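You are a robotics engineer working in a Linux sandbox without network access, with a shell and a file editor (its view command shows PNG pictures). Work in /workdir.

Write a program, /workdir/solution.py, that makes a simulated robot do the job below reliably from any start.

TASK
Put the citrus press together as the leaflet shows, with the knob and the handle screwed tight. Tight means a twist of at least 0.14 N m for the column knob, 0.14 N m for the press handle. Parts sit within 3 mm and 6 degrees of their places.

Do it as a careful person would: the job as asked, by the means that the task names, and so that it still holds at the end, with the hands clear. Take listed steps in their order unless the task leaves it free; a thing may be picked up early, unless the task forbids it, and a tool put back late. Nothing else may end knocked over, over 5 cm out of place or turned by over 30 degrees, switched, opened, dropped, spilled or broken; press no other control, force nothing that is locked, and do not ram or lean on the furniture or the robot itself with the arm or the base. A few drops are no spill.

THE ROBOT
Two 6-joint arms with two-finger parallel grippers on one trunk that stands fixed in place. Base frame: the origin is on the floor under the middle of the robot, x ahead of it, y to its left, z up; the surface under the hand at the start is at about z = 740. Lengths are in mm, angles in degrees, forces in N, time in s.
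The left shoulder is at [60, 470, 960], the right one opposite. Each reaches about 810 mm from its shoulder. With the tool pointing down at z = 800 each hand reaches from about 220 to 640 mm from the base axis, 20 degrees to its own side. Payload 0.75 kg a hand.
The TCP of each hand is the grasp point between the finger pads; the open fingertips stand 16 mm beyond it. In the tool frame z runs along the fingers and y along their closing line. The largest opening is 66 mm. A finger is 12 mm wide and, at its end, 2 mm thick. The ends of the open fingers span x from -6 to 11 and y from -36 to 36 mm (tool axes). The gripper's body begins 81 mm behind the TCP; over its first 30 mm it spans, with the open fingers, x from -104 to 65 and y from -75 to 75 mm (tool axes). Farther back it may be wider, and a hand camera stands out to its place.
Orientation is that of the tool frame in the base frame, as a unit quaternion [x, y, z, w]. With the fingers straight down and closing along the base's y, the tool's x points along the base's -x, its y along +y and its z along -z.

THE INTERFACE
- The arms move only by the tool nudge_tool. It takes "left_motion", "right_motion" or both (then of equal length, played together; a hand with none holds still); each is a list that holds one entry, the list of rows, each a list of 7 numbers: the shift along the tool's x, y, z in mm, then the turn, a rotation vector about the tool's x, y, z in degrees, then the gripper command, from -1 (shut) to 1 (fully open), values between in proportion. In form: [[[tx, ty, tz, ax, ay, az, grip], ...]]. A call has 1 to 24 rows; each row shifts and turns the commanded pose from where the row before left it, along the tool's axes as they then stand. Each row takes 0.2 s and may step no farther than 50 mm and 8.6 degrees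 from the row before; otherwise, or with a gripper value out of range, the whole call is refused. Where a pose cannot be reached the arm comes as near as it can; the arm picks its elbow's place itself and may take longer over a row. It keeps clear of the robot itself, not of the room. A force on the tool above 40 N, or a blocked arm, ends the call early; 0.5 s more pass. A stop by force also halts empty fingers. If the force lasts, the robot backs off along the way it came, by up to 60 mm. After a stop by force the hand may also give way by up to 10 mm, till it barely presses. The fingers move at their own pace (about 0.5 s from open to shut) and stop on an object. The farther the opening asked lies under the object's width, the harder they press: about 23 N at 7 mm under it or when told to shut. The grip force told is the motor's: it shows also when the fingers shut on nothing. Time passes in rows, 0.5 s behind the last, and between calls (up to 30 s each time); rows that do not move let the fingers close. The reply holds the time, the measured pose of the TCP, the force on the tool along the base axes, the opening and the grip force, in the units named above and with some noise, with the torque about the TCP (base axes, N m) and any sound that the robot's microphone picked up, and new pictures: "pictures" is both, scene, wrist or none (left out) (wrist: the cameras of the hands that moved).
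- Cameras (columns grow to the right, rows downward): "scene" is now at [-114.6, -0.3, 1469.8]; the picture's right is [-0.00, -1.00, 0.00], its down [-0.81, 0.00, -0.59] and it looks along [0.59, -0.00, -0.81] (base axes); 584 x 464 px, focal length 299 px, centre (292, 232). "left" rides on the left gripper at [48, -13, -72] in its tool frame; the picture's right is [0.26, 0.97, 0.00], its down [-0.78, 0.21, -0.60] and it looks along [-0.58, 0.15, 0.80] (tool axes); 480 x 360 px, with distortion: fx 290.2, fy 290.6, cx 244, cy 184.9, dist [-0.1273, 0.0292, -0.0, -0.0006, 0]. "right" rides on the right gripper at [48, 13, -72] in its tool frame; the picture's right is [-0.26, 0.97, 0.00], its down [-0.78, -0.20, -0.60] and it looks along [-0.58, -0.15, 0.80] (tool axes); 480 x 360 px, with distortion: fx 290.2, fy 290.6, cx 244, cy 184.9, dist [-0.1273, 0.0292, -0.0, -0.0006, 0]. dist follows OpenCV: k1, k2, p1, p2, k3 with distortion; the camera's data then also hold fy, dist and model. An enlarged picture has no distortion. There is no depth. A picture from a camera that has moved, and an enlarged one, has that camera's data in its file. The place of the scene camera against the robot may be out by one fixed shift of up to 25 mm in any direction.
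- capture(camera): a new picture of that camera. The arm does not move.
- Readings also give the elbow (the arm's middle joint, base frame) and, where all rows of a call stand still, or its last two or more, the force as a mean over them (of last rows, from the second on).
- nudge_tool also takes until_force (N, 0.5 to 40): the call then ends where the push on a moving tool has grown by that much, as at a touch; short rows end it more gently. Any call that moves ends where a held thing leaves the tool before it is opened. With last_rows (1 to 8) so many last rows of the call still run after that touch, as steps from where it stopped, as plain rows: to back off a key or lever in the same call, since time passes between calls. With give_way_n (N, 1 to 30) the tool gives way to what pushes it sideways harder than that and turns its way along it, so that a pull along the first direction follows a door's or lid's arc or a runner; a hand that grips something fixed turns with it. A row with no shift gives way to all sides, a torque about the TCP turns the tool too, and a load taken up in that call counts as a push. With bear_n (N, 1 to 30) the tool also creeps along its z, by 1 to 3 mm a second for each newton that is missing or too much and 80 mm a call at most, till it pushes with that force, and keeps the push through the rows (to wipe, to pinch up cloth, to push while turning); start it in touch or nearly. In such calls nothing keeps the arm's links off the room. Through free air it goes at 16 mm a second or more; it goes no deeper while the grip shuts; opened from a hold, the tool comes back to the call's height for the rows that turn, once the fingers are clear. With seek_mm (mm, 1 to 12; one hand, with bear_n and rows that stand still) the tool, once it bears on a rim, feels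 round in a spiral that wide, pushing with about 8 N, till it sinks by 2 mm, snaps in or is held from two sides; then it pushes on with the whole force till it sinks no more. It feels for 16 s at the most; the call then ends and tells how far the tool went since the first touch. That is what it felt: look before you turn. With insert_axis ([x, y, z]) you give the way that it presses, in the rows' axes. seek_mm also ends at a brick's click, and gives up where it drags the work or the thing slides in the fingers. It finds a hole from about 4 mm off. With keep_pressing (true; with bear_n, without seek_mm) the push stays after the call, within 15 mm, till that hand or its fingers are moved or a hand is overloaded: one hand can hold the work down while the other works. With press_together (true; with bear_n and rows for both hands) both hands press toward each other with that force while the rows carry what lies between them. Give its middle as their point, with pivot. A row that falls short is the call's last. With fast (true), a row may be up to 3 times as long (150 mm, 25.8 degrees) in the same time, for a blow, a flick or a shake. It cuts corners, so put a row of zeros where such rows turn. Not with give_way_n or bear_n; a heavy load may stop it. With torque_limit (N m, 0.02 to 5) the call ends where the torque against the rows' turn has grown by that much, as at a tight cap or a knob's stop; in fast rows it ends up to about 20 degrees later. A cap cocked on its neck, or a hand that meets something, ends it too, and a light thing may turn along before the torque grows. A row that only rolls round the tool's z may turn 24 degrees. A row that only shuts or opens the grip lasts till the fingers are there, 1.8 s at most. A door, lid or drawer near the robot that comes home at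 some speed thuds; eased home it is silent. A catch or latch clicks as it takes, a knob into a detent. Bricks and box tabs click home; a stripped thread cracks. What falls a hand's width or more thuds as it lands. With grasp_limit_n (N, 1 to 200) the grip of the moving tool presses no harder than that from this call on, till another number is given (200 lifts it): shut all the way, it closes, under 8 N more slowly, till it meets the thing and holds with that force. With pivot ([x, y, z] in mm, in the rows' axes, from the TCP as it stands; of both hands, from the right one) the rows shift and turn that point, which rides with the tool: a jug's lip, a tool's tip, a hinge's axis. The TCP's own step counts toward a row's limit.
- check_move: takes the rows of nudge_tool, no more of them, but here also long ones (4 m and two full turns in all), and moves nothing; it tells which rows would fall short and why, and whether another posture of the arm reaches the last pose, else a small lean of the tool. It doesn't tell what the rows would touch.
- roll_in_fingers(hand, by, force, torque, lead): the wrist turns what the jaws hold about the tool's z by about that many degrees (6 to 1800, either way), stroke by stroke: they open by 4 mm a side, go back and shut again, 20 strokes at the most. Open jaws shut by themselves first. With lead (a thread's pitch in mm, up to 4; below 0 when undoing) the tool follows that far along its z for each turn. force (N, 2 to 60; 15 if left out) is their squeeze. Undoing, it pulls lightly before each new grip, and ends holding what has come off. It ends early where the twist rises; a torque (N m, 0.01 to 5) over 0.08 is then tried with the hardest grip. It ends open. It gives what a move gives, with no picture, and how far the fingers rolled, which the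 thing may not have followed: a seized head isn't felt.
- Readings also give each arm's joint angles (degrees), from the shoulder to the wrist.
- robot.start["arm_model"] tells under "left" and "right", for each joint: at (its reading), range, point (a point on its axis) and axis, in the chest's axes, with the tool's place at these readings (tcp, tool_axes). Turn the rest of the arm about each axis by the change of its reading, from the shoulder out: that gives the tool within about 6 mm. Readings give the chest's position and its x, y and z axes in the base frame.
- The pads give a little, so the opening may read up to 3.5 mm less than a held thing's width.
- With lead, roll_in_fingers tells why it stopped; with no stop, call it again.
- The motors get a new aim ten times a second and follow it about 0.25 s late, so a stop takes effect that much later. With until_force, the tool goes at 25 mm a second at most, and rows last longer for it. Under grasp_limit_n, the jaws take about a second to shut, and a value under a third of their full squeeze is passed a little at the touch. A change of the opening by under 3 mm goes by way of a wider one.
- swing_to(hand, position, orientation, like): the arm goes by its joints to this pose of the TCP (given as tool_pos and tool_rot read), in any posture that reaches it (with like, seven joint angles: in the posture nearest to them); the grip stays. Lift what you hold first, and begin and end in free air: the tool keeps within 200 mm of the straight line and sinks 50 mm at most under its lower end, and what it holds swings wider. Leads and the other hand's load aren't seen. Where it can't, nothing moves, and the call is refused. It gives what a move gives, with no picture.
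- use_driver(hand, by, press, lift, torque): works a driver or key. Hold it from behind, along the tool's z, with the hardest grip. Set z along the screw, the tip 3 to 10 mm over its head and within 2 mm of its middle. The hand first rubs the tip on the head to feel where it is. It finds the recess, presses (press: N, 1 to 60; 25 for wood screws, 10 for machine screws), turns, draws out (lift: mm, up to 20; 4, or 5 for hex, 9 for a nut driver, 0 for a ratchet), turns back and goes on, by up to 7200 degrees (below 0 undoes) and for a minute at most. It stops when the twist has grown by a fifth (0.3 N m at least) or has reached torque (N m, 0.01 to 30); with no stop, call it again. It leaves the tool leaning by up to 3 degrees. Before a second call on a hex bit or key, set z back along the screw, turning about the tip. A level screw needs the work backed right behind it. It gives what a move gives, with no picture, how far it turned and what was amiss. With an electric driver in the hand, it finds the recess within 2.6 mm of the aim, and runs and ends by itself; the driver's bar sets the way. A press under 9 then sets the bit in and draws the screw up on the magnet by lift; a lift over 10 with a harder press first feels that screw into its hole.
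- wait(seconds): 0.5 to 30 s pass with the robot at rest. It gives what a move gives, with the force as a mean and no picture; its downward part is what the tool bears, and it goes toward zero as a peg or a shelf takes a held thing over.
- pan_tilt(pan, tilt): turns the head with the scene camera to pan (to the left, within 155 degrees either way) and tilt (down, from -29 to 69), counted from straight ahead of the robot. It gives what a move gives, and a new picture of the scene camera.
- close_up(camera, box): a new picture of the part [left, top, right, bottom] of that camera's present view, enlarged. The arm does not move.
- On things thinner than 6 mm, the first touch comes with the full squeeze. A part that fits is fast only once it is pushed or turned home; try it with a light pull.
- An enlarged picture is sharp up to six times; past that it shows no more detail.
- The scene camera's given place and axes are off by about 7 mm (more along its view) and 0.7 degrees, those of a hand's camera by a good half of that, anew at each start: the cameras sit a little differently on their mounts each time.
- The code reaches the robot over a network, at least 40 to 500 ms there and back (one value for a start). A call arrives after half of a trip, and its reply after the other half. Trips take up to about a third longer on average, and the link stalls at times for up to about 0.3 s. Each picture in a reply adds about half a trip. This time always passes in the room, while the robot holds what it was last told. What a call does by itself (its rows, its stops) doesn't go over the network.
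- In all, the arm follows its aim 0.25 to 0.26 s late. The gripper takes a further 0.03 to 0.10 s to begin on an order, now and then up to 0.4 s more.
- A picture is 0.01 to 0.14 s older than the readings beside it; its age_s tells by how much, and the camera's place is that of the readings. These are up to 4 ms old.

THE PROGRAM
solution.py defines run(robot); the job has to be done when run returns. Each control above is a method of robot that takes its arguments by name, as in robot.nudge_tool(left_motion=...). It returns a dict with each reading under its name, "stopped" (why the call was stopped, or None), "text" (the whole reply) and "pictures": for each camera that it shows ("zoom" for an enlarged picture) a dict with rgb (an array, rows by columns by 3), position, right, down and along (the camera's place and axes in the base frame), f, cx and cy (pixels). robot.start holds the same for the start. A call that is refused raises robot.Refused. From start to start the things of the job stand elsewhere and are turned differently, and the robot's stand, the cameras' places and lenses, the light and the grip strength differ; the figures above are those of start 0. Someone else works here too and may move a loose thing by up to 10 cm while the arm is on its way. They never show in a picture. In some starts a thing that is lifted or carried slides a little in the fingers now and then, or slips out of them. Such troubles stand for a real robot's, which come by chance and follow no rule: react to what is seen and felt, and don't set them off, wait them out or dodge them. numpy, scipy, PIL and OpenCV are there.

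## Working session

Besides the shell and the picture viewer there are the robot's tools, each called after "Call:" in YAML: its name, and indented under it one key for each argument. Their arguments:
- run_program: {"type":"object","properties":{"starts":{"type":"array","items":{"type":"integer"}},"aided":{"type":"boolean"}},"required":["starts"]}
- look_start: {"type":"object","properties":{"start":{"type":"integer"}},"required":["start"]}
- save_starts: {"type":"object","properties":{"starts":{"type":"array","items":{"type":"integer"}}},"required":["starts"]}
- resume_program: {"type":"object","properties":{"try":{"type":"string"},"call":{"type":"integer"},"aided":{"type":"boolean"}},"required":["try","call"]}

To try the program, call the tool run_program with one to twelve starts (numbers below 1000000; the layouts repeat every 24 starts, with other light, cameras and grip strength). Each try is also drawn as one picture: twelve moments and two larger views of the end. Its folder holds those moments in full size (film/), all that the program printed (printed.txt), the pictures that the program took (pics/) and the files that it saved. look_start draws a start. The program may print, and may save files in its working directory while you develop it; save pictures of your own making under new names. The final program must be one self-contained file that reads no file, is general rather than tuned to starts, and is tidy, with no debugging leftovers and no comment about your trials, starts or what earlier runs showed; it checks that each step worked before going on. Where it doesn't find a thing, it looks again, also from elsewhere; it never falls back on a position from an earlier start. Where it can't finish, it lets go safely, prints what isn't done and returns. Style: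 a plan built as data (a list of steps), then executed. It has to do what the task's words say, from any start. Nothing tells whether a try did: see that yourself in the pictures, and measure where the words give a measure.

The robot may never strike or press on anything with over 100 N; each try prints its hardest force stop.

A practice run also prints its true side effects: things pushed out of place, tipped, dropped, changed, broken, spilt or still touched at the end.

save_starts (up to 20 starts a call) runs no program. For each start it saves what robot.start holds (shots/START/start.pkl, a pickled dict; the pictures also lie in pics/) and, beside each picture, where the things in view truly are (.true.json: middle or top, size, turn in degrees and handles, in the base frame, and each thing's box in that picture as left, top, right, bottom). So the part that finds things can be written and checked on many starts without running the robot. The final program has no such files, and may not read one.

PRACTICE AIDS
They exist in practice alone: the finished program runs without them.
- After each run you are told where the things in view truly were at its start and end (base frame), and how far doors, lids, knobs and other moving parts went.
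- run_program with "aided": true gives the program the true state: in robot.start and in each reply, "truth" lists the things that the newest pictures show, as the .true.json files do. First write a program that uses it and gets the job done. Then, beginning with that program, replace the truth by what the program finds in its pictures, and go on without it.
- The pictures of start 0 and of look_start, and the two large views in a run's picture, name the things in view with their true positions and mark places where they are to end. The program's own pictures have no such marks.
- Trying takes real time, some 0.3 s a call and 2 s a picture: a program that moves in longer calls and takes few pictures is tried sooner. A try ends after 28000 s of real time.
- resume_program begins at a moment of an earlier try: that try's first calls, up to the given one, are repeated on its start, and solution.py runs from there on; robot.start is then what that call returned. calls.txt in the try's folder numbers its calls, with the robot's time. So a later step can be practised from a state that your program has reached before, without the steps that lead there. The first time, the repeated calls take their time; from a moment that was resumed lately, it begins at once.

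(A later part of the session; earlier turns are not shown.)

```bash
cd /workdir && cat src/00_head.py src/35_parts.py src/55_plan.py
```

```text
"""Put the citrus press together as its leaflet shows.

The program first calibrates cameras and arms against the veins of the table top. It finds
the parts by fitting their shapes to pictures, plans a grip for each, carries it to its place,
guides it home and checks by eye that it sits there. Lengths are in mm, angles in degrees.
"""
import copy
import itertools
from collections import defaultdict
from dataclasses import dataclass, replace
from functools import cached_property

import cv2
import numpy as np
from numpy.lib.stride_tricks import sliding_window_view
from scipy.linalg import block_diag
from scipy.signal import fftconvolve
from scipy.spatial import ConvexHull, cKDTree
from scipy.spatial.transform import Rotation

SIDES = ("left", "right")
TABLE = 740.0
CHANCE = np.random.default_rng(0)       # makes a second try differ from the first


class Trouble(Exception):
    """Something did not go as planned."""


# ---------------------------------------------------------------- geometry

def unit(v):
    return v / np.maximum(np.linalg.norm(v, axis=-1, keepdims=True), 1e-12)


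def shift(x=0.0, y=0.0, z=0.0):
    """Pose (4 x 4) of a pure shift; arrays give a stack of poses."""
    x, y, z = np.broadcast_arrays(x, y, z)
    T = np.tile(np.eye(4), x.shape + (1, 1))
    T[..., :3, 3] = np.stack([x, y, z], -1)
    return T


def about(axis, angle):
    """Pose of a turn about axis "x", "y" or "z"; an array gives a stack of poses."""
    a = np.radians(angle)
    i, j = {"x": (1, 2), "y": (2, 0), "z": (0, 1)}[axis]
    T = np.tile(np.eye(4), np.shape(a) + (1, 1))
    T[..., i, i] = T[..., j, j] = np.cos(a)
    T[..., j, i] = np.sin(a)
    T[..., i, j] = -np.sin(a)
    return T


def from_twist(d):
    """Pose from six numbers: a shift and a rotation vector."""
    T = shift(*d[:3])
    T[:3, :3] = cv2.Rodrigues(np.radians(np.asarray(d[3:], float)))[0]
    return T


def to_twist(T):
    turn = Rotation.from_matrix(T[..., :3, :3]).as_rotvec(degrees=True)
    return np.concatenate([T[..., :3, 3], turn], -1)


def from_axes(axes, position):
    T = shift(*position)
    u, _, v = np.linalg.svd(np.transpose(axes))
    T[:3, :3] = u @ v
    return T


def inverse(T):
    return np.linalg.inv(T)


def move(T, points):
    """The points carried by a pose, or by each of a stack of poses."""
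    points = np.asarray(points, float)
    if points.ndim == 1:
        return T[..., :3, :3] @ points + T[..., :3, 3]
    return points @ np.swapaxes(T[..., :3, :3], -1, -2) + T[..., None, :3, 3]


def heading(T):
    return np.degrees(np.arctan2(T[..., 1, 0], T[..., 0, 0]))


def angle_between(a, b):
    return np.degrees(np.arccos(np.clip((unit(a) * unit(b)).sum(-1), -1, 1)))


def wrap(angle, period=360.0):
    return (angle + period / 2) % period - period / 2


# ---------------------------------------------------------------- the press, the things round it and the arms

SPAN = 95.0         # from the column's axis to that of the cup, the ring and the dome
COLUMN_TOP, STUD = 256.0, 12.0


def rod(radius, z, x=0.0):
    return lathe([(0, z[0]), (radius, z[0]), (radius, z[1]), (0, z[1])], x)


def hub(radius, height):
    """A round sleeve and its square hole."""
    return [rod(radius, (0, height)), box((-9.35, 9.35), (-9.35, 9.35), (-0.02, height + 0.02))]


def stud(z, x=0.0):
    return lathe([(0, z), (3.8, z), (3.8, z + STUD - 1.4), (2.6, z + STUD), (0, z + STUD)], x, 16)


SHAPES = {name: Mesh(solids) for name, solids in {
    "base": [slab([(-36.4, -49.4, 24), (156.4, -74.4, 39), (156.4, 74.4, 39), (-36.4, 49.4, 24)], (0.5, 15)),
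             box((-8.8, 8.8), (-8.8, 8.8), (15, COLUMN_TOP)), stud(COLUMN_TOP),
             lathe([(30.5, 14.9), (33.2, 14.9), (32.6, 17.5), (29.55, 17.5), (27.8, 14.9), (30.5, 14.9)], SPAN)],
    "sleeve": hub(18, 90),
    "cup": [lathe([(0, 0), (26, 0), (29, 56), (28.4, 56), (25.4, 0.8), (0, 0.8)])],
    "bracket": [*hub(21, 28), tube(40, 48, (0, 10), SPAN), box((17, 50), (-10.8, 10.8), (0.02, 9.8))],
    "funnel": [lathe([(5, 0), (6, 0), (6, 9.6), (37, 23.8), (38.6, 35.8), (46, 35.8), (46, 52), (45.6, 52),
                      (45.6, 36.2), (38.1, 36.2), (36.5, 24), (5, 10), (5, 0)])],
    "strainer": [lathe([(0, 0), (41.7, 0), (41.7, 1), (24.2, 1), (23.2, 12), (19.3, 23), (12.8, 34), (5.4, 40.8),
                        (0, 43)])],
    "spring": [coil(16.1, 1.6, [(0, 1.7), (1, 3.5), (8.5, 70), (9.5, 73.4)])],
    "head": [*hub(21, 44), box((17, 107.8), (-11, 11), (30.5, 43.6)), stud(43.6, 85),
             lathe([(0, 0), (40, 0), (37.5, 10), (31.7, 19), (22.4, 27), (12, 31.5), (0, 33)], SPAN)],
    "knob": [lathe([(0, 10), (4.6, 10), (4.6, 0), (11.8, 0), (11.8, 13.8), (16.5, 15.8), (16.5, 26.5), (15, 28.7),
                    (0, 28.7)])],
    "handle": [lathe([(0, 0), (8.8, 0), (9.1, 12), (7.6, 20.5), (12.3, 40.5), (13.4, 85), (13, 90), (11.3, 93.6),
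                      (7.5, 96.5), (0, 98)])],
    "drying ring": [tube(40.4, 49, (0, 40))],
    "peg board": [box((-64.5, 64.5), (-35, 35), (0, 11.5)), rod(3.4, (11.5, 20), -35), rod(3.4, (11.5, 20), 35)],
}.items()}
SHAPES["leaflet"] = Mesh([move(about("y", 29), solid) for solid in (
    box((0, 2), (-210, 210), (0, 302)),
    *[box((-0.1, 1), (y, y + 100), (z, z + 132.5)) for y in np.arange(-201, 101, 100.6) for z in (7, 140)])], 7)


def finger(sign):
    """One finger of two struts; y counts from the face of its tip."""
    sections = [((-22, -18), (20, 24), (7, 27), -63), ((-27.3, -18), (21, 28.5), (6.5, 27), -57),
                ((-26, -16), (15, 27), (5.8, 26.5), -50), ((-20.5, -11.5), (9.5, 18.5), (4.5, 24), -38),
                ((-7.6, 2), (2, 12), (1.3, 8), -4.5), ((-1.5, 3.5), (3.5, 8.5), (-0.5, 1.5), 15)]
    struts = [loft(*[(*xs[k], *sorted(sign * np.array(y)), z) for *xs, y, z in sections]) for k in (0, 1)]
    return Mesh([*struts, box((-20, 20), sorted((7 * sign, 27 * sign)), (-79, -60))], 5)


FINGERS = {sign: finger(sign) for sign in (1, -1)}
PALM = Mesh([box((-19, 19), (-75, 75), (-100, -79)), box((-32, 32), (-60, 60), (-104, -100)),
             box((-40, 13), (-19, 19), (-137, -88)), box((-66, -40), (-13, 13), (-137, -118)),
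             loft((-102, -96, -24, 24, -96), (-111, -61, -24, 24, -114), (-115, -63, -24, 24, -122),
                  (-80, -70, -24, 24, -142)),
             box((19, 65), (-26, 26), (-97, -73)),
             lathe([(0, -235), (38, -215), (38, -137), (0, -137)], sides=12)], 12)
FOREARM = Mesh([move(about("y", 90), lathe([(0, -30), (40, -20), (40, 40), (24, 60), (24, 160), (38, 190),
                                            (38, 300), (0, 300)], sides=10))], 18)


def arm_pieces(frames, gap):
    """Meshes and poses of an arm's fingers, palm and forearm."""
    elbow, _, tool = frames
    return [*[(FINGERS[sign], tool @ shift(y=sign * gap / 2)) for sign in (1, -1)], (PALM, tool), (FOREARM, elbow)]


# ---------------------------------------------------------------- grips

BACK = 45.0     # how far from a part the open hand starts and ends


@dataclass
class Pinch:
    """A place on a part for the fingers, and the headings from which they may come."""

    place: tuple
    width: float
    headings: tuple = (0,)
    cost: float = 0.0
    spare: float = 10.0     # room on each side when they are open
    depths: tuple = (2, 9)  # how far the TCP stays short of the place; the first is best
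    slant: float = 180.0    # up to which tilt of the hand the pads lie well
    bank: float = 0.0       # angle of the closing line against the part's level
    makeshift: bool = False     # good only for moving the part on the table


@dataclass
class Grip:
    """The tool's pose in a part's axes, and how far the fingers open to let go."""

    pose: np.ndarray
    width: float
    opening: float
    cost: float
    makeshift: bool

    def feels_right(self, gap):
        return max(SHUT, self.width - 5) < gap < self.width + 4


ROUND = 24      # a round part is tried in so many turns
ALL_WAYS, BOTH_WAYS = tuple(range(0, 360, 15)), (0, 180)


@dataclass
class Part:
    """What the program knows about handling a part."""

    name: str
    turns: int              # in how many turns about its axis it is the same
    pinches: list
    rests: tuple = ((0, 0),)    # how it may be put down on the table: tilt, and toward which of its sides
    leans: tuple = ()           # tilts from which it falls into a better rest when let go
    spins: tuple = (0,)     # turns about its axis that a wide picture hardly tells apart
    two_ended: bool = False

    @cached_property
    def alike(self):
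        turns = about("z", np.arange(self.turns) * 360 / self.turns)
        over = shift(z=2 * SHAPES[self.name].middle[2]) @ about("x", 180)
        return np.concatenate([turns, over @ turns]) if self.two_ended else turns

    @cached_property
    def grips(self):
        """All grips at which the hand touches the part with its pads alone."""
        tree, found = cKDTree(SHAPES[self.name].skin), []
        for pinch in self.pinches:
            opening = min(pinch.width + 2 * pinch.spare, OPEN)
            body = np.concatenate([PALM.skin, *[p[p[:, 2] < -25] for p in finger_points(pinch.width)]])
            tips = np.concatenate(finger_points(pinch.width + 7))
            for way, tilt, roll, depth in itertools.product(pinch.headings, range(0, 181, 6), BOTH_WAYS, pinch.depths):
                pose = (shift(*pinch.place) @ about("x", pinch.bank) @ about("z", way) @ about("y", 180 - tilt)
                        @ about("z", roll) @ shift(-3, 0, -depth))
                if all(np.isinf(tree.query(move(pose, points), distance_upper_bound=room)[0]).all()
                       for points, room in ((tips, 2.2), (body, 3))):
                    cost = pinch.cost + 0.5 * (depth > pinch.depths[0]) + max(0, tilt - pinch.slant) / 40
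                    found.append(Grip(pose, pinch.width, opening, cost, pinch.makeshift))
        return found


def finger_points(gap):
    return [FINGERS[sign].skin + [0, sign * gap / 2, 0] for sign in (1, -1)]


def on_ring(angle):
    """A pinch across the bracket's ring."""
    place = move(shift(SPAN) @ about("z", angle), [44, 0, 8])
    return Pinch(place, 8, (angle - 90, angle + 90), 1.5, 14, (10, 13), makeshift=True)


PARTS = {part.name: part for part in (
    Part("sleeve", 4, [Pinch((0, 0, z), 36, ALL_WAYS[:6], cost) for z, cost in ((50, 0), (72, 0.2))],
         spins=ALL_WAYS[:6], two_ended=True),
    Part("cup", ROUND, [Pinch((0, 0, 44), 56.7, cost=0.3), Pinch((0, 27.7, 47), 2.6, BOTH_WAYS, 0.6, slant=24),
                        Pinch((0, 0, 22), 54.4, cost=0.6)], rests=LOOKS["cup"].rests, leans=((98, 0),)),
    Part("bracket", 1, [Pinch((0, 0, 18), 42, ALL_WAYS, 0.3), Pinch((34, 0, 7), 21.6, BOTH_WAYS),
                        *map(on_ring, range(-120, 121, 30))],
         rests=LOOKS["bracket"].rests, leans=((60, 0), (60, 90), (50, 180), (60, 270))),
    Part("funnel", ROUND, [Pinch((0, 45, 49), 2.6, BOTH_WAYS, depths=(9,), slant=30),
                           Pinch((0, 0, 3), 12, cost=1.5, depths=(6, 10), makeshift=True)],
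         rests=((37, 0), (180, 0)), leans=((80, 0),)),
    Part("strainer", ROUND, [Pinch((0, 0, 11), 46.5, spare=5.5),
                             Pinch((0, -37, 0.5), 2.6, BOTH_WAYS, 1.5, depths=(9,), slant=30, bank=90, makeshift=True)],
         leans=((45, 0),)),
    Part("spring", ROUND, [Pinch((0, 0, z), 35.4, cost=cost) for z, cost in ((42, 0), (58, 0.2))],
         spins=ALL_WAYS[::3], two_ended=True),
    Part("head", 1, [Pinch((0, 0, 28), 42, ALL_WAYS, 1.0), Pinch((46, 0, 37), 22, BOTH_WAYS),
                     Pinch((0, 0, 11), 42, ALL_WAYS, 1.5, 7, (2,), makeshift=True),
                     Pinch((76, 0, 39), 22, BOTH_WAYS, 1.0, depths=(9,), makeshift=True)],
         rests=LOOKS["head"].rests, leans=((35, 90), (35, 270))),
    Part("knob", ROUND, [Pinch((0, 0, 21.5), 32.5), Pinch((0, 0, 17), 32.5, cost=1.0, depths=(9,), makeshift=True),
                         Pinch((0, 0, 5), 23.6, cost=1.5, spare=13, depths=(10,), makeshift=True)],
         rests=LOOKS["knob"].rests, leans=((102, 0),)),
    Part("handle", ROUND, [Pinch((0, 0, z), 26, cost=cost) for z, cost in ((55, 0), (78, 0.1))]),
)}


# ---------------------------------------------------------------- planning

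def ramp(value, least, enough):
    """A cost that is nil from enough on, rises to 1 at least and is infinite below that."""
    return np.where(value >= least, np.clip((enough - value) / (enough - least), 0, 1) ** 2, np.inf)


def strain(chain, q):
    """Cost of postures that are near a joint's end, a straight wrist or a straight elbow."""
    margin = np.minimum(q - chain.limits[:, 0], chain.limits[:, 1] - q).min(-1)
    bend = np.abs(q[..., 4])
    return (ramp(margin, 4, 20) + ramp(bend, 10, 32) + ramp(q[..., 2], 28, 70) + ramp(-bend, -112, -90)
            + 0.15 * ramp(-np.abs(q[..., 3]), -180, 0))


def postures_along(chain, poses):
    """Postures for a row of tool poses (first axis), for both turns of the wrist, and the cost of each."""
    q = chain.postures(poses)
    jump = np.abs(np.diff(q, axis=0)).max((0, -1), initial=0)
    return q, strain(chain, q).max(0) + ramp(-jump, -70, -30)


class Space:
    """What one arm must keep clear of: the table, the counters beside it, the robot's stand and the given meshes."""

    def __init__(self, chain, pieces, tried):
        self.chain, self.tried = chain, tried
        self.tree = cKDTree(np.concatenate([move(pose, mesh.skin) for mesh, pose in pieces]))

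    def clearance(self, points, most):
        x, y, z = points.T
        stand, counters = np.maximum(x - 180, z - 1020), np.maximum(700 - np.abs(y), z - 900)
        things = self.tree.query(points, distance_upper_bound=most)[0]
        return min(most, np.min([things, z - TABLE, stand, counters]))

    def room(self, q, gap, load=None, most=25):
        """Least distance of the fingers, and that of the rest of the arm and its load."""
        elbow, wrist, tool = self.chain.frames(q)
        palm = move(tool, PALM.skin)
        local = move(inverse(wrist), palm)
        folded = np.linalg.norm(local[local[:, 0] < -45, 1:], axis=1).min(initial=100) - 25
        body = [palm, move(elbow, FOREARM.skin[FOREARM.skin[:, 0] > 60])]
        if load:
            body.append(move(tool @ load.pose, load.mesh.skin[::3]))
        return (self.clearance(move(tool, np.concatenate(finger_points(gap))), most),
                min(self.clearance(np.concatenate(body), most), folded))

    def staleness(self, q):
        """Cost of postures like those from which the hand has tried before."""
        return sum(np.abs(q - tried).max(-1) < 15 for tried in self.tried)

    def crowding(self, path, gap):
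        """Cost of coming near to things in these postures."""
        worst = 0
        for q in path:
            fingers, body = self.room(q, gap)
            worst = max(worst, ramp(fingers, 2.3, 9) + 1.5 * ramp(body, 5, 20))
            if np.isinf(worst):
                break
        return worst

    def route(self, start, goal, gap, load=None):
        """Postures, close after each other, in which all keeps well clear on the way; None if there are none."""
        at_ends = [min(*self.room(q, gap, load, 30)) for q in (start, goal)]

        def free(a, b, margin):
            way = joint_way(a, b)
            legs = np.abs(np.diff(way, axis=0) * [11, 11, 8, 4, 4, 2.5]).sum(1)
            run = np.concatenate([[0], np.cumsum(legs)])
            for part in sorted(np.linspace(0, 1, int(run[-1] / margin) + 3)[1:], key=lambda p: abs(p - 0.5)):
                q = np.array([np.interp(part * run[-1], run, joint) for joint in np.transpose(way)])
                need = min(margin, *[0.75 * room + margin / 40 * np.abs(q - end).max()
                                     for room, end in zip(at_ends, (start, goal))])
                if min(self.room(q, gap, load, need)) < need:
                    return False
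            return True

        def taut(corners):
            """Cut corners where there is ample room, so that a load has not far to fall."""
            path = [q for leg in itertools.pairwise(corners) for q in joint_way(*leg)]
            for _ in range(90 if load else 20):
                i, j = sorted(CHANCE.choice(len(path), 2, replace=False))
                if j > i + 3 and free(path[i], path[j], 38):
                    path[i:j + 1] = joint_way(path[i], path[j])
            return path

        if free(start, goal, 24):
            return joint_way(start, goal)
        trees = [[start]], [[goal]]     # each holds the ways that lead out from its end
        for attempt, margin in enumerate(np.repeat([24, 17, 12], 200)):
            own, opposite = trees[attempt % 2], trees[1 - attempt % 2]
            way = own[CHANCE.integers(len(own))]
            q = way[-1] + CHANCE.normal([0, -12, 0, 0, 0, 0], [10, 12, 12, 12, 12, 15])
            if q[1] > PARK[1] - 8 and np.isfinite(strain(self.chain, q)) and free(way[-1], q, margin):
                own.append([*way, q])
                back = min(opposite, key=lambda way: np.abs(way[-1] - q).max())
                if free(q, back[-1], margin):
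                    return taut((own[-1] + back[::-1])[::1 if own is trees[0] else -1])
        return None


@dataclass
class Stance:
    """A pose of a part, and how far it goes straight up from there before it is free."""

    pose: np.ndarray
    rise: float = 55.0
    cost: float = 0.0
    fussy: bool = False     # whether it calls for a true grip

    def tools(self, grips, count=2):
        """Tool poses from the open hand's start, over the grip itself, to the part lifted clear."""
        at = self.pose @ grips
        return np.array([*[at @ shift(z=-d) for d in np.linspace(BACK, 0, count, endpoint=False)],
                         *[shift(z=h) @ at for h in np.linspace(0, self.rise, count + 1)]])


@dataclass
class Hold:
    """An arm's hold on a part in a stance."""

    stance: Stance
    side: str
    grip: Grip
    turn: np.ndarray        # which of the part's like turns
    postures: np.ndarray    # from the open hand's start to the part lifted clear


class Holds:
    """The cost of each hold, by stance, arm, grip and like turn. Room is checked only on demand."""

    OUTLINE = np.concatenate([PALM.hull, FINGERS[1].hull + [0, 18, 0], FINGERS[-1].hull - [0, 18, 0]])

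    def __init__(self, part, grips, stances, spaces):
        self.part, self.grips, self.stances, self.spaces, self.checked = part, grips, stances, spaces, {}
        self.poses = part.alike @ np.array([grip.pose for grip in grips])[:, None]
        cost = np.full((len(stances), len(spaces), *self.poses.shape[:2], 2), np.inf, np.float32)
        for s, stance in enumerate(stances):
            height = (stance.pose @ self.poses)[..., 2, :]
            above = (height[..., :3] @ self.OUTLINE.T).min(-1) + height[..., 3] > TABLE + 2
            for a, space in enumerate(spaces.values()):
                q, strains = postures_along(space.chain, stance.tools(self.poses[above]))
                cost[s, a, above] = strains + space.staleness(q[0]) + stance.cost / 2
            cost[s] += np.reshape([grip.cost / 2 + 6 * (grip.makeshift and stance.fussy) for grip in grips], (-1, 1, 1))
        self.cost = cost.reshape(*cost.shape[:3], -1)

    def check(self, key):
        if key not in self.checked:
            s, a, k, m = key
            side, space = list(self.spaces.items())[a]
            path = space.chain.postures(self.stances[s].tools(self.poses[k, m // 2], 4))[:, m % 2]
            self.checked[key] = Hold(self.stances[s], side, self.grips[k], self.part.alike[m // 2], path)
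            reached = np.isfinite(path).all()
            self.cost[key] += space.crowding([path[4], *path], self.grips[k].opening) if reached else np.inf
        return self.checked[key]

    def cheapest(self):
        while np.isfinite(self.cost.min()):
            key = np.unravel_index(self.cost.argmin(), self.cost.shape)
            if key in self.checked:
                return self.checked[key]
            self.check(key)
        return None

    def carries(self, goals=1):
        """The holds, two for each carry, that bring the part from the first stance to a goal, and their cost.

        The goals are the next stances. In the further ones it may be put down, for another grip or the other hand.
        """
        best, found, least = self.cost.min(-1), None, np.inf
        most = 3 if len(best) > 1 + goals else 1
        for tries in range(6000):
            keys = [(*key, self.cost[key].argmin()) for key in cheapest_way(best, goals, most)]
            if not keys or least <= sum(self.cost[key] for key in keys) + 0.003 * tries:
                break
            for key in keys[::-1]:
                self.check(key)
                best[key[:3]] = self.cost[key[:3]].min()
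                if np.isinf(self.cost[key]):
                    break
            if sum(self.cost[key] for key in keys) < least:
                found, least = [self.checked[key] for key in keys], sum(self.cost[key] for key in keys)
        return found, least


def cheapest_way(cost, goals, most):
    """Stance, arm and grip of each hold on the cheapest way, of so many carries at most, from stance 0 to a goal."""
    to_go, onward = [np.full(len(cost), np.inf, cost.dtype)], []
    to_go[0][1:1 + goals] = 0
    for _ in range(most):
        onward.append((cost + to_go[-1][:, None, None]).min(0))
        to_go.append(np.minimum(to_go[0], (cost + onward[-1]).min((1, 2))))
    holds, stance = [], 0
    while not 0 < stance <= goals and np.isfinite(to_go.pop()[stance]):
        arm, grip = np.unravel_index((cost[stance] + onward.pop()).argmin(), cost.shape[1:])
        holds.append((stance, arm, grip))
        stance = (cost[:, arm, grip] + to_go[-1]).argmin()
        holds.append((stance, arm, grip))
    return holds


def free_stances(part, rests, table, others, cost=2.0):
    """Stances on free spots of the table, from its right to its left."""
    mesh = SHAPES[part.name]
    radius = np.linalg.norm((mesh.hull - mesh.middle)[:, :2], axis=1).max()
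    spots = table.spots(15, 0.7 * radius + 20)
    taken = cKDTree(np.concatenate([move(thing.pose, thing.mesh.skin)[:, :2] for thing in others]))
    room = taken.query(spots[:, :2])[0] - radius
    fitness = np.where(room > 15, 2 * np.minimum(room, 50), -np.inf)
    best = {(fitness - np.linalg.norm(spots - [380, y, TABLE], axis=1)).argmax() for y in (-250, -120, 0, 120, 250)}
    return [Stance(shift(*spots[k]) @ about("z", turn) @ mesh.resting(tilt, way), cost=cost + tilt / 90)
            for k in best for tilt, way in rests for turn in range(0, 360 // (1 if tilt % 180 else part.turns), 30)]


def plan_strokes(part, home, spaces):
    """A hold from which a hand can turn a round part far clockwise, and by how many degrees."""
    step, options = 5, []
    grips = [grip for grip in part.grips if grip.cost < 0.3]
    turns = about("z", -np.arange(0, 480, step))
    tools = home @ turns[:, None] @ np.array([grip.pose for grip in grips])
    for side, space in spaces.items():
        q = space.chain.postures(tools)
        costs = np.maximum(strain(space.chain, q[:-1]), ramp(-np.abs(np.diff(q, axis=0)).max(-1), -30, -12))
        for arc in (90, 75, 60, 45, 30):
            cost = sliding_window_view(costs, arc // step + 1, 0).max(-1)[:360 // step] + 45 / arc
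            options += [(cost[t, k, w], side, arc, t, k, w, q[t:t + arc // step + 1, k, w])
                        for t, k, w in np.argwhere(np.isfinite(cost))]
    least, found, crowded = np.inf, None, {}
    for cost, side, arc, t, k, w, path in sorted(options, key=lambda option: option[0]):
        if cost >= least:
            break
        space, opening = spaces[side], grips[k].opening
        way_in = space.chain.postures(tools[t, k] @ shift(z=-np.array([BACK, BACK / 2])))[:, w]
        for n, q in enumerate(path):
            if (side, t + n, k) not in crowded:
                crowded[side, t + n, k] = space.crowding([q], opening)
        cost += max(crowded[side, t + n, k] for n in range(len(path))) + 0.3 * strain(space.chain, way_in).max()
        cost += space.staleness(way_in[0])
        if cost < least and np.abs(way_in - path[0]).max() < 70 and space.crowding(way_in, opening) < 1:
            least, found = cost, (Hold(Stance(home), side, grips[k], turns[t], np.array([*way_in, *path])), arc)
    if found is None:
        raise Trouble(f"no hand has room to turn the {part.name}")
    return found
```

```bash
cd /workdir && cat src/60_bench.py src/75_job.py
```

```text
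# ---------------------------------------------------------------- keeping track of the things

CALIBRATION_POSTURES = np.array([
    [13, -13, 141, 32, 34, -19], [16, 20, 95, 0, 82, -81], [53, 23, 98, -31, 87, -81],
    [40, -6, 138, -52, 58, 5], [50, 2, 120, -18, 62, 52], [52, 5, 120, 8, 22, 72],
    [-11, 16, 114, 56, 73, 101], [44, 10, 121, 103, -33, 11], [-8, 0, 140, -109, -50, -148]], float)
UNSEEN = Mesh([box(*WORK_AREA, (0, 105))], 14), shift(z=TABLE)      # where things not yet found may stand
LARGE = ("leaflet", "base")
CLEAR, FAIR = 0.3, 0.4      # the least likeness of a thing that is known to be there, and of one that is sought


def other(side):
    return SIDES[1 - SIDES.index(side)]


class Bench:
    """The robot at its table, and what it knows of the things there."""

    def __init__(self, rig):
        self.rig, self.arms = rig, rig.arms
        self.things, self.table = {}, None
        self.mounted = {}       # the parts that were last brought to their places -> those, in the base's axes
        self.fell = {}          # the parts that went astray -> the points from which they did
        self.tried = defaultdict(list)      # side and part -> postures from which that hand has gone for it

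    def where(self, thing):
        return thing.pose if thing.holder is None else self.arms[thing.holder].pose @ thing.pose

    def middle(self, thing):
        return move(self.where(thing), thing.mesh.middle)

    def held(self, *sides):
        """The thing in the given hand, or in either."""
        return next((thing for thing in self.things.values() if thing.holder in (sides or SIDES)), None)

    def others(self, name):
        return [thing for thing in self.things.values() if thing.name != name]

    def loose(self):
        """The small things that lie about on the table."""
        return [thing for name, thing in self.things.items() if not (thing.holder or name in (*LARGE, *self.mounted))]

    def space(self, side, part=None, extra=()):
        """What stands in one arm's way, when it goes for a part or for nothing."""
        arm = self.arms[other(side)]
        pieces = [(thing.mesh, self.where(thing)) for thing in self.others(part) if thing.holder != side]
        pieces += [*arm_pieces(arm.chain.frames(arm.joints), arm.gap), *extra]
        return Space(self.arms[side].chain, pieces, self.tried[side, part])

    def route(self, side, goal, extra=()):
        arm = self.arms[side]
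        return self.space(side, extra=extra).route(arm.joints, goal, arm.gap, self.held(side))

    def travel(self, side, goal, extra=()):
        """Bring an arm to a posture, round all that is in the way."""
        if np.abs(goal - self.arms[side].joints).max() > 3:
            route = self.route(side, goal, extra)
            if route is None:
                raise Trouble(f"there is no free way for the {side} arm")
            self.arms[side].travel(route)

    def park(self, *sides):
        for side in sides:
            self.travel(side, PARK)

    def viewpoints(self, side, point, elevation, extra, radius):
        """Postures in which a hand's camera sees what lies round a point; a low view goes across the scene camera's."""
        arm = self.arms[side]
        way, rise, distance, roll, offset = (a.ravel() for a in np.meshgrid(
            np.arange(0, 360, 10), elevation + np.array([-12, 0, 12]), (190, 240, 300), (0, 90, 180, 270), (8, 20)))
        frame = shift(*point) @ about("z", way) @ about("y", 90 + rise) @ shift(z=-distance) @ about("z", roll - 90)
        q, cost = postures_along(arm.chain, [frame @ about("x", -offset) @ inverse(self.rig.calibration.mounts[side])])
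        along = np.cos(np.radians(way) - np.arctan2(*(point - self.rig.eye("scene"))[1::-1])) * np.cos(np.radians(rise))
        cost += (((rise - elevation) / 20) ** 2 + (distance / 400) ** 2 + 1.7 * along ** 2)[:, None]
        cost += 0.001 * np.abs(np.nan_to_num(q[0]) - arm.joints).sum(-1) + 0.1 * CHANCE.random(cost.shape)
        space, between = self.space(side, extra=extra), self.space(side)
        for k, turn in zip(*np.unravel_index(cost.argsort(None)[:np.isfinite(cost).sum()], cost.shape)):
            sight = np.linspace(frame[k, :3, 3], point - (radius + 16) * frame[k, :3, 2], 16)
            if between.clearance(sight, 20) > 16 and min(space.room(q[0, k, turn], OPEN, most=30)) >= 30:
                yield q[0, k, turn]

    def watch(self, side, point, elevation, extra=(), radius=39):
        """Bring a hand's camera to see a point from a given elevation; tells whether it could."""
        for posture in itertools.islice(self.viewpoints(side, point, elevation, extra, radius), 0, 11, 10):
            route = self.route(side, posture, [piece for piece in extra if piece is UNSEEN])
            if route:
                self.arms[side].travel(route)
                self.arms[side].fingers(OPEN)
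                return True
        return False

    def find_large(self, wide, scene):
        """Find the table, the leaflet and the base; tells whether the base is there."""
        self.table, self.things = table_outline(scene), {}
        find_all(LARGE, [Clues(wide, self.table)], self.things)
        return "base" in self.things

    def calibrate(self, wide, scene):
        """Let each hand look at the table from many sides; tells whether cameras and arms then agree."""
        looks = []
        for change in (0, 4, -4):
            for side in SIDES:
                for q in CALIBRATION_POSTURES + change:
                    if min(self.space(side, extra=[UNSEEN]).room(q, OPEN, most=30)) >= 30:
                        self.travel(side, q, [UNSEEN])
                        looks.append(self.rig.look(side))
                self.travel(side, PARK, [UNSEEN])
            good = self.rig.calibration.adjust(scene, looks)
            note("calibration", good, len(looks))
            if min(good.values()) >= 6:
                self.rig.calibration.place(wide)
                return True
        return False

    def get_ready(self):
        """Calibrate and find the base; where that fails, turn the head and begin anew."""
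        for pan in (0, 8, -8):
            try:
                for arm in self.arms.values():
                    arm.swing(PARK)
                self.rig.aim_head(pan)
                views = self.rig.look("scene"), self.rig.survey()
                if self.find_large(*views) and self.calibrate(*views) and self.find_large(*views):
                    return True
                print("The base or the table top could not be made out.")
            except (Trouble, ValueError) as trouble:
                print(f"While getting ready: {trouble}.")
        return False

    def carry_along(self, but=()):
        """Take the mounted parts to be in their places on the base."""
        for thing in self.things.values():
            if thing.name in self.mounted and thing.holder is None and thing not in but:
                thing.pose = self.things["base"].pose @ self.mounted[thing.name]

    def survey(self):
        """Look over the table; follow the base, and seek what is no longer where it was or was seen poorly."""
        self.park(*SIDES)
        clues = [Clues(view, self.table) for view in self.rig.survey()]
        base = self.things["base"]
        base.pose = shift(*base.pose[:2, 3], TABLE) @ about("z", heading(base.pose))
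        self.carry_along()
        note_before([base])
        score = examine(base, clues, self.others("base"))
        note("base", round(score, 2), to_twist(inverse(BEFORE["base"]) @ base.pose))
        if score < 0.45:
            found = find("base", clues, [thing for thing in self.others("base") if thing.name not in self.mounted])
            note("found base", round(found.score, 2), found.pose[:2, 3] - base.pose[:2, 3])
            base.pose = found.pose if found.score > score else base.pose
        self.carry_along()
        for thing in self.loose():
            score = examine(copy.copy(thing), clues, self.others(thing.name))
            if score < 0.65 * thing.score:
                note("gone", thing.name, round(score, 2), round(thing.score, 2))
                del self.things[thing.name]
        find_all(LOOKS, clues, self.things)
        for thing in self.loose():
            if thing.name in PARTS and thing.score < 0.68:
                found = find(thing.name, clues, self.others(thing.name))
                note("doubt", thing.name, round(thing.score, 2), round(found.score, 2), self.middle(found) - self.middle(thing))
                self.things[thing.name] = found if found.score > thing.score + 0.04 else thing
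        note_survey(self, clues)

    def refit(self, thing, views, spread, starts, reaches=(12, 6, 3, 2)):
        """Fit a thing to pictures from the best of several poses, and tell how well they then bear it out."""
        trials = [Thing(thing.name, pose, thing.holder) for pose in starts]
        for trial in trials:
            free = doubt(self.where(trial), *spread)
            trial.score = likeness(fit({trial: free}, views, self.others(thing.name), reaches)[trial])
        best = max(trials, key=lambda trial: trial.score)
        thing.pose = best.pose
        note_fit(self, [thing], views, "refit", [round(100 * trial.score) for trial in trials])
        return best.score

    def close_up(self, camera, thing):
        return self.rig.look(camera, self.middle(thing), 2.2 * thing.mesh.radius + 50)

    def look_down(self, point, radius=39):
        """A picture from over a point of the table, by the nearer hand if it can."""
        for side in SIDES[::1 if point[1] > 0 else -1]:
            self.park(other(side))
            if self.watch(side, point, 72, [UNSEEN], radius):
                return [self.rig.look(side, point, 260)]
        return []

    def look_across(self, point, radius):
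        """The cameras that show a point from two sides, once a hand has been brought to watch it."""
        able = (side for side in SIDES if self.watch(side, point, 40, [UNSEEN], radius))
        return ["scene", *itertools.islice(able, 1)]

    def settle(self, thing):
        """Settle from two sides how a thing lies, and tell how well the pictures bear that out."""
        self.park(*SIDES)
        views = [self.close_up("scene", thing), *self.look_down(self.middle(thing), thing.mesh.radius)]
        spread = (4, 1, 0.5 if thing.pose[2, 2] > 0.99 else 4, 6)
        spins = about("z", np.array(PARTS[thing.name].spins))
        score = self.refit(thing, views, spread, thing.pose @ spins)
        if score < 0.7:
            found = find(thing.name, [Clues(views[-1], self.table)], self.others(thing.name))
            note("again", thing.name, round(found.score, 2))
            if found.score > CLEAR and np.linalg.norm(self.middle(found) - self.middle(thing)) < 25 + thing.mesh.radius:
                score = self.refit(thing, views, spread, [thing.pose, *found.pose @ spins])
        return score

    def look_below(self, name, start):
        """Seek a thing that has fallen from a point, and may lie askew on others."""
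        self.park(*SIDES)
        point = (start + [*start[:2], TABLE]) / 2
        views = [self.rig.look("scene", point, 400), *map(self.rig.look, self.look_across(point, 80)[1:])]
        thing = find_askew(name, start, [Clues(view, self.table) for view in views], self.others(name))
        note_fit(self, [thing], views, "askew", f"{thing.score:.2f} {self.middle(thing)}")
        return thing

    def search(self, name):
        """What the hands' cameras take for a thing, all over the table."""
        for y, x in itertools.product((0, -200, 200, -400, 400), (380, 580)):
            for view in self.look_down(np.array([x, y, TABLE])):
                thing = find(name, [Clues(view, self.table)], self.others(name))
                note("search", name, x, y, round(thing.score, 2))
                if thing.score > FAIR:
                    yield thing

    def locate(self, name):
        """Find a loose part: where it was last seen, below where it fell, or anywhere on the table."""
        scores = {None: CLEAR}
        if name in self.things:
            scores[self.things[name]] = self.settle(self.things[name])
        if name in self.fell and max(scores.values()) < 0.6:
            thing = self.look_below(name, self.fell[name])
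            if thing.score > max(FAIR, *scores.values()):
                scores[thing] = min(thing.score, self.settle(thing)) - 0.05
        suspects = self.search(name)
        while max(scores.values()) < FAIR and (thing := next(suspects, None)):
            scores[thing] = self.settle(thing)
        self.things[name] = max(scores, key=scores.get)
        if self.things[name] is None:
            del self.things[name]
            raise Trouble(f"the {name} is nowhere to be seen")


# ---------------------------------------------------------------- the job

@dataclass
class Step:
    """A part, the thing it goes on, and its place in that thing's axes."""

    part: str
    on: str
    at: tuple
    mouth: float            # how far above its place the part begins to be guided
    rise: float             # how far above its place it is free
    loose: bool = False     # whether it has play there
    thread: float = 0.0     # how far it is screwed down
    twist: float = 0.0      # and how tight, in N m


PLAN = [
    Step("sleeve", "base", (0, 0, 16), 240, 264),
    Step("cup", "base", (SPAN, 0, 16), 3, 40, loose=True),
    Step("bracket", "base", (0, 0, 106), 150, 174),
    Step("funnel", "bracket", (SPAN, 0, -26), 14, 48, loose=True),
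    Step("strainer", "bracket", (SPAN - 0.3, 0, 12.6), 14, 36, loose=True),
    Step("spring", "base", (0, 0, 134), 122, 146),
    Step("head", "base", (0, 0, 209), 47, 71),
    Step("knob", "head", (-0.6, 0, 46.2), STUD, 30, thread=7.5, twist=0.14),
    Step("handle", "head", (84.8, 0, 44.4), STUD, 30, thread=5.3, twist=0.14),
]


def run(robot):
    fitter = Fitter(Rig(robot))
    if fitter.get_ready():
        note_state(fitter, "start")
        for step in PLAN:
            if not fitter.do(step):
                break
        fitter.stand_down()
    missing = [step.part for step in PLAN if step.part not in fitter.done]
    print(f"Not done: {', '.join(missing)}." if missing else "The press is put together.")
```

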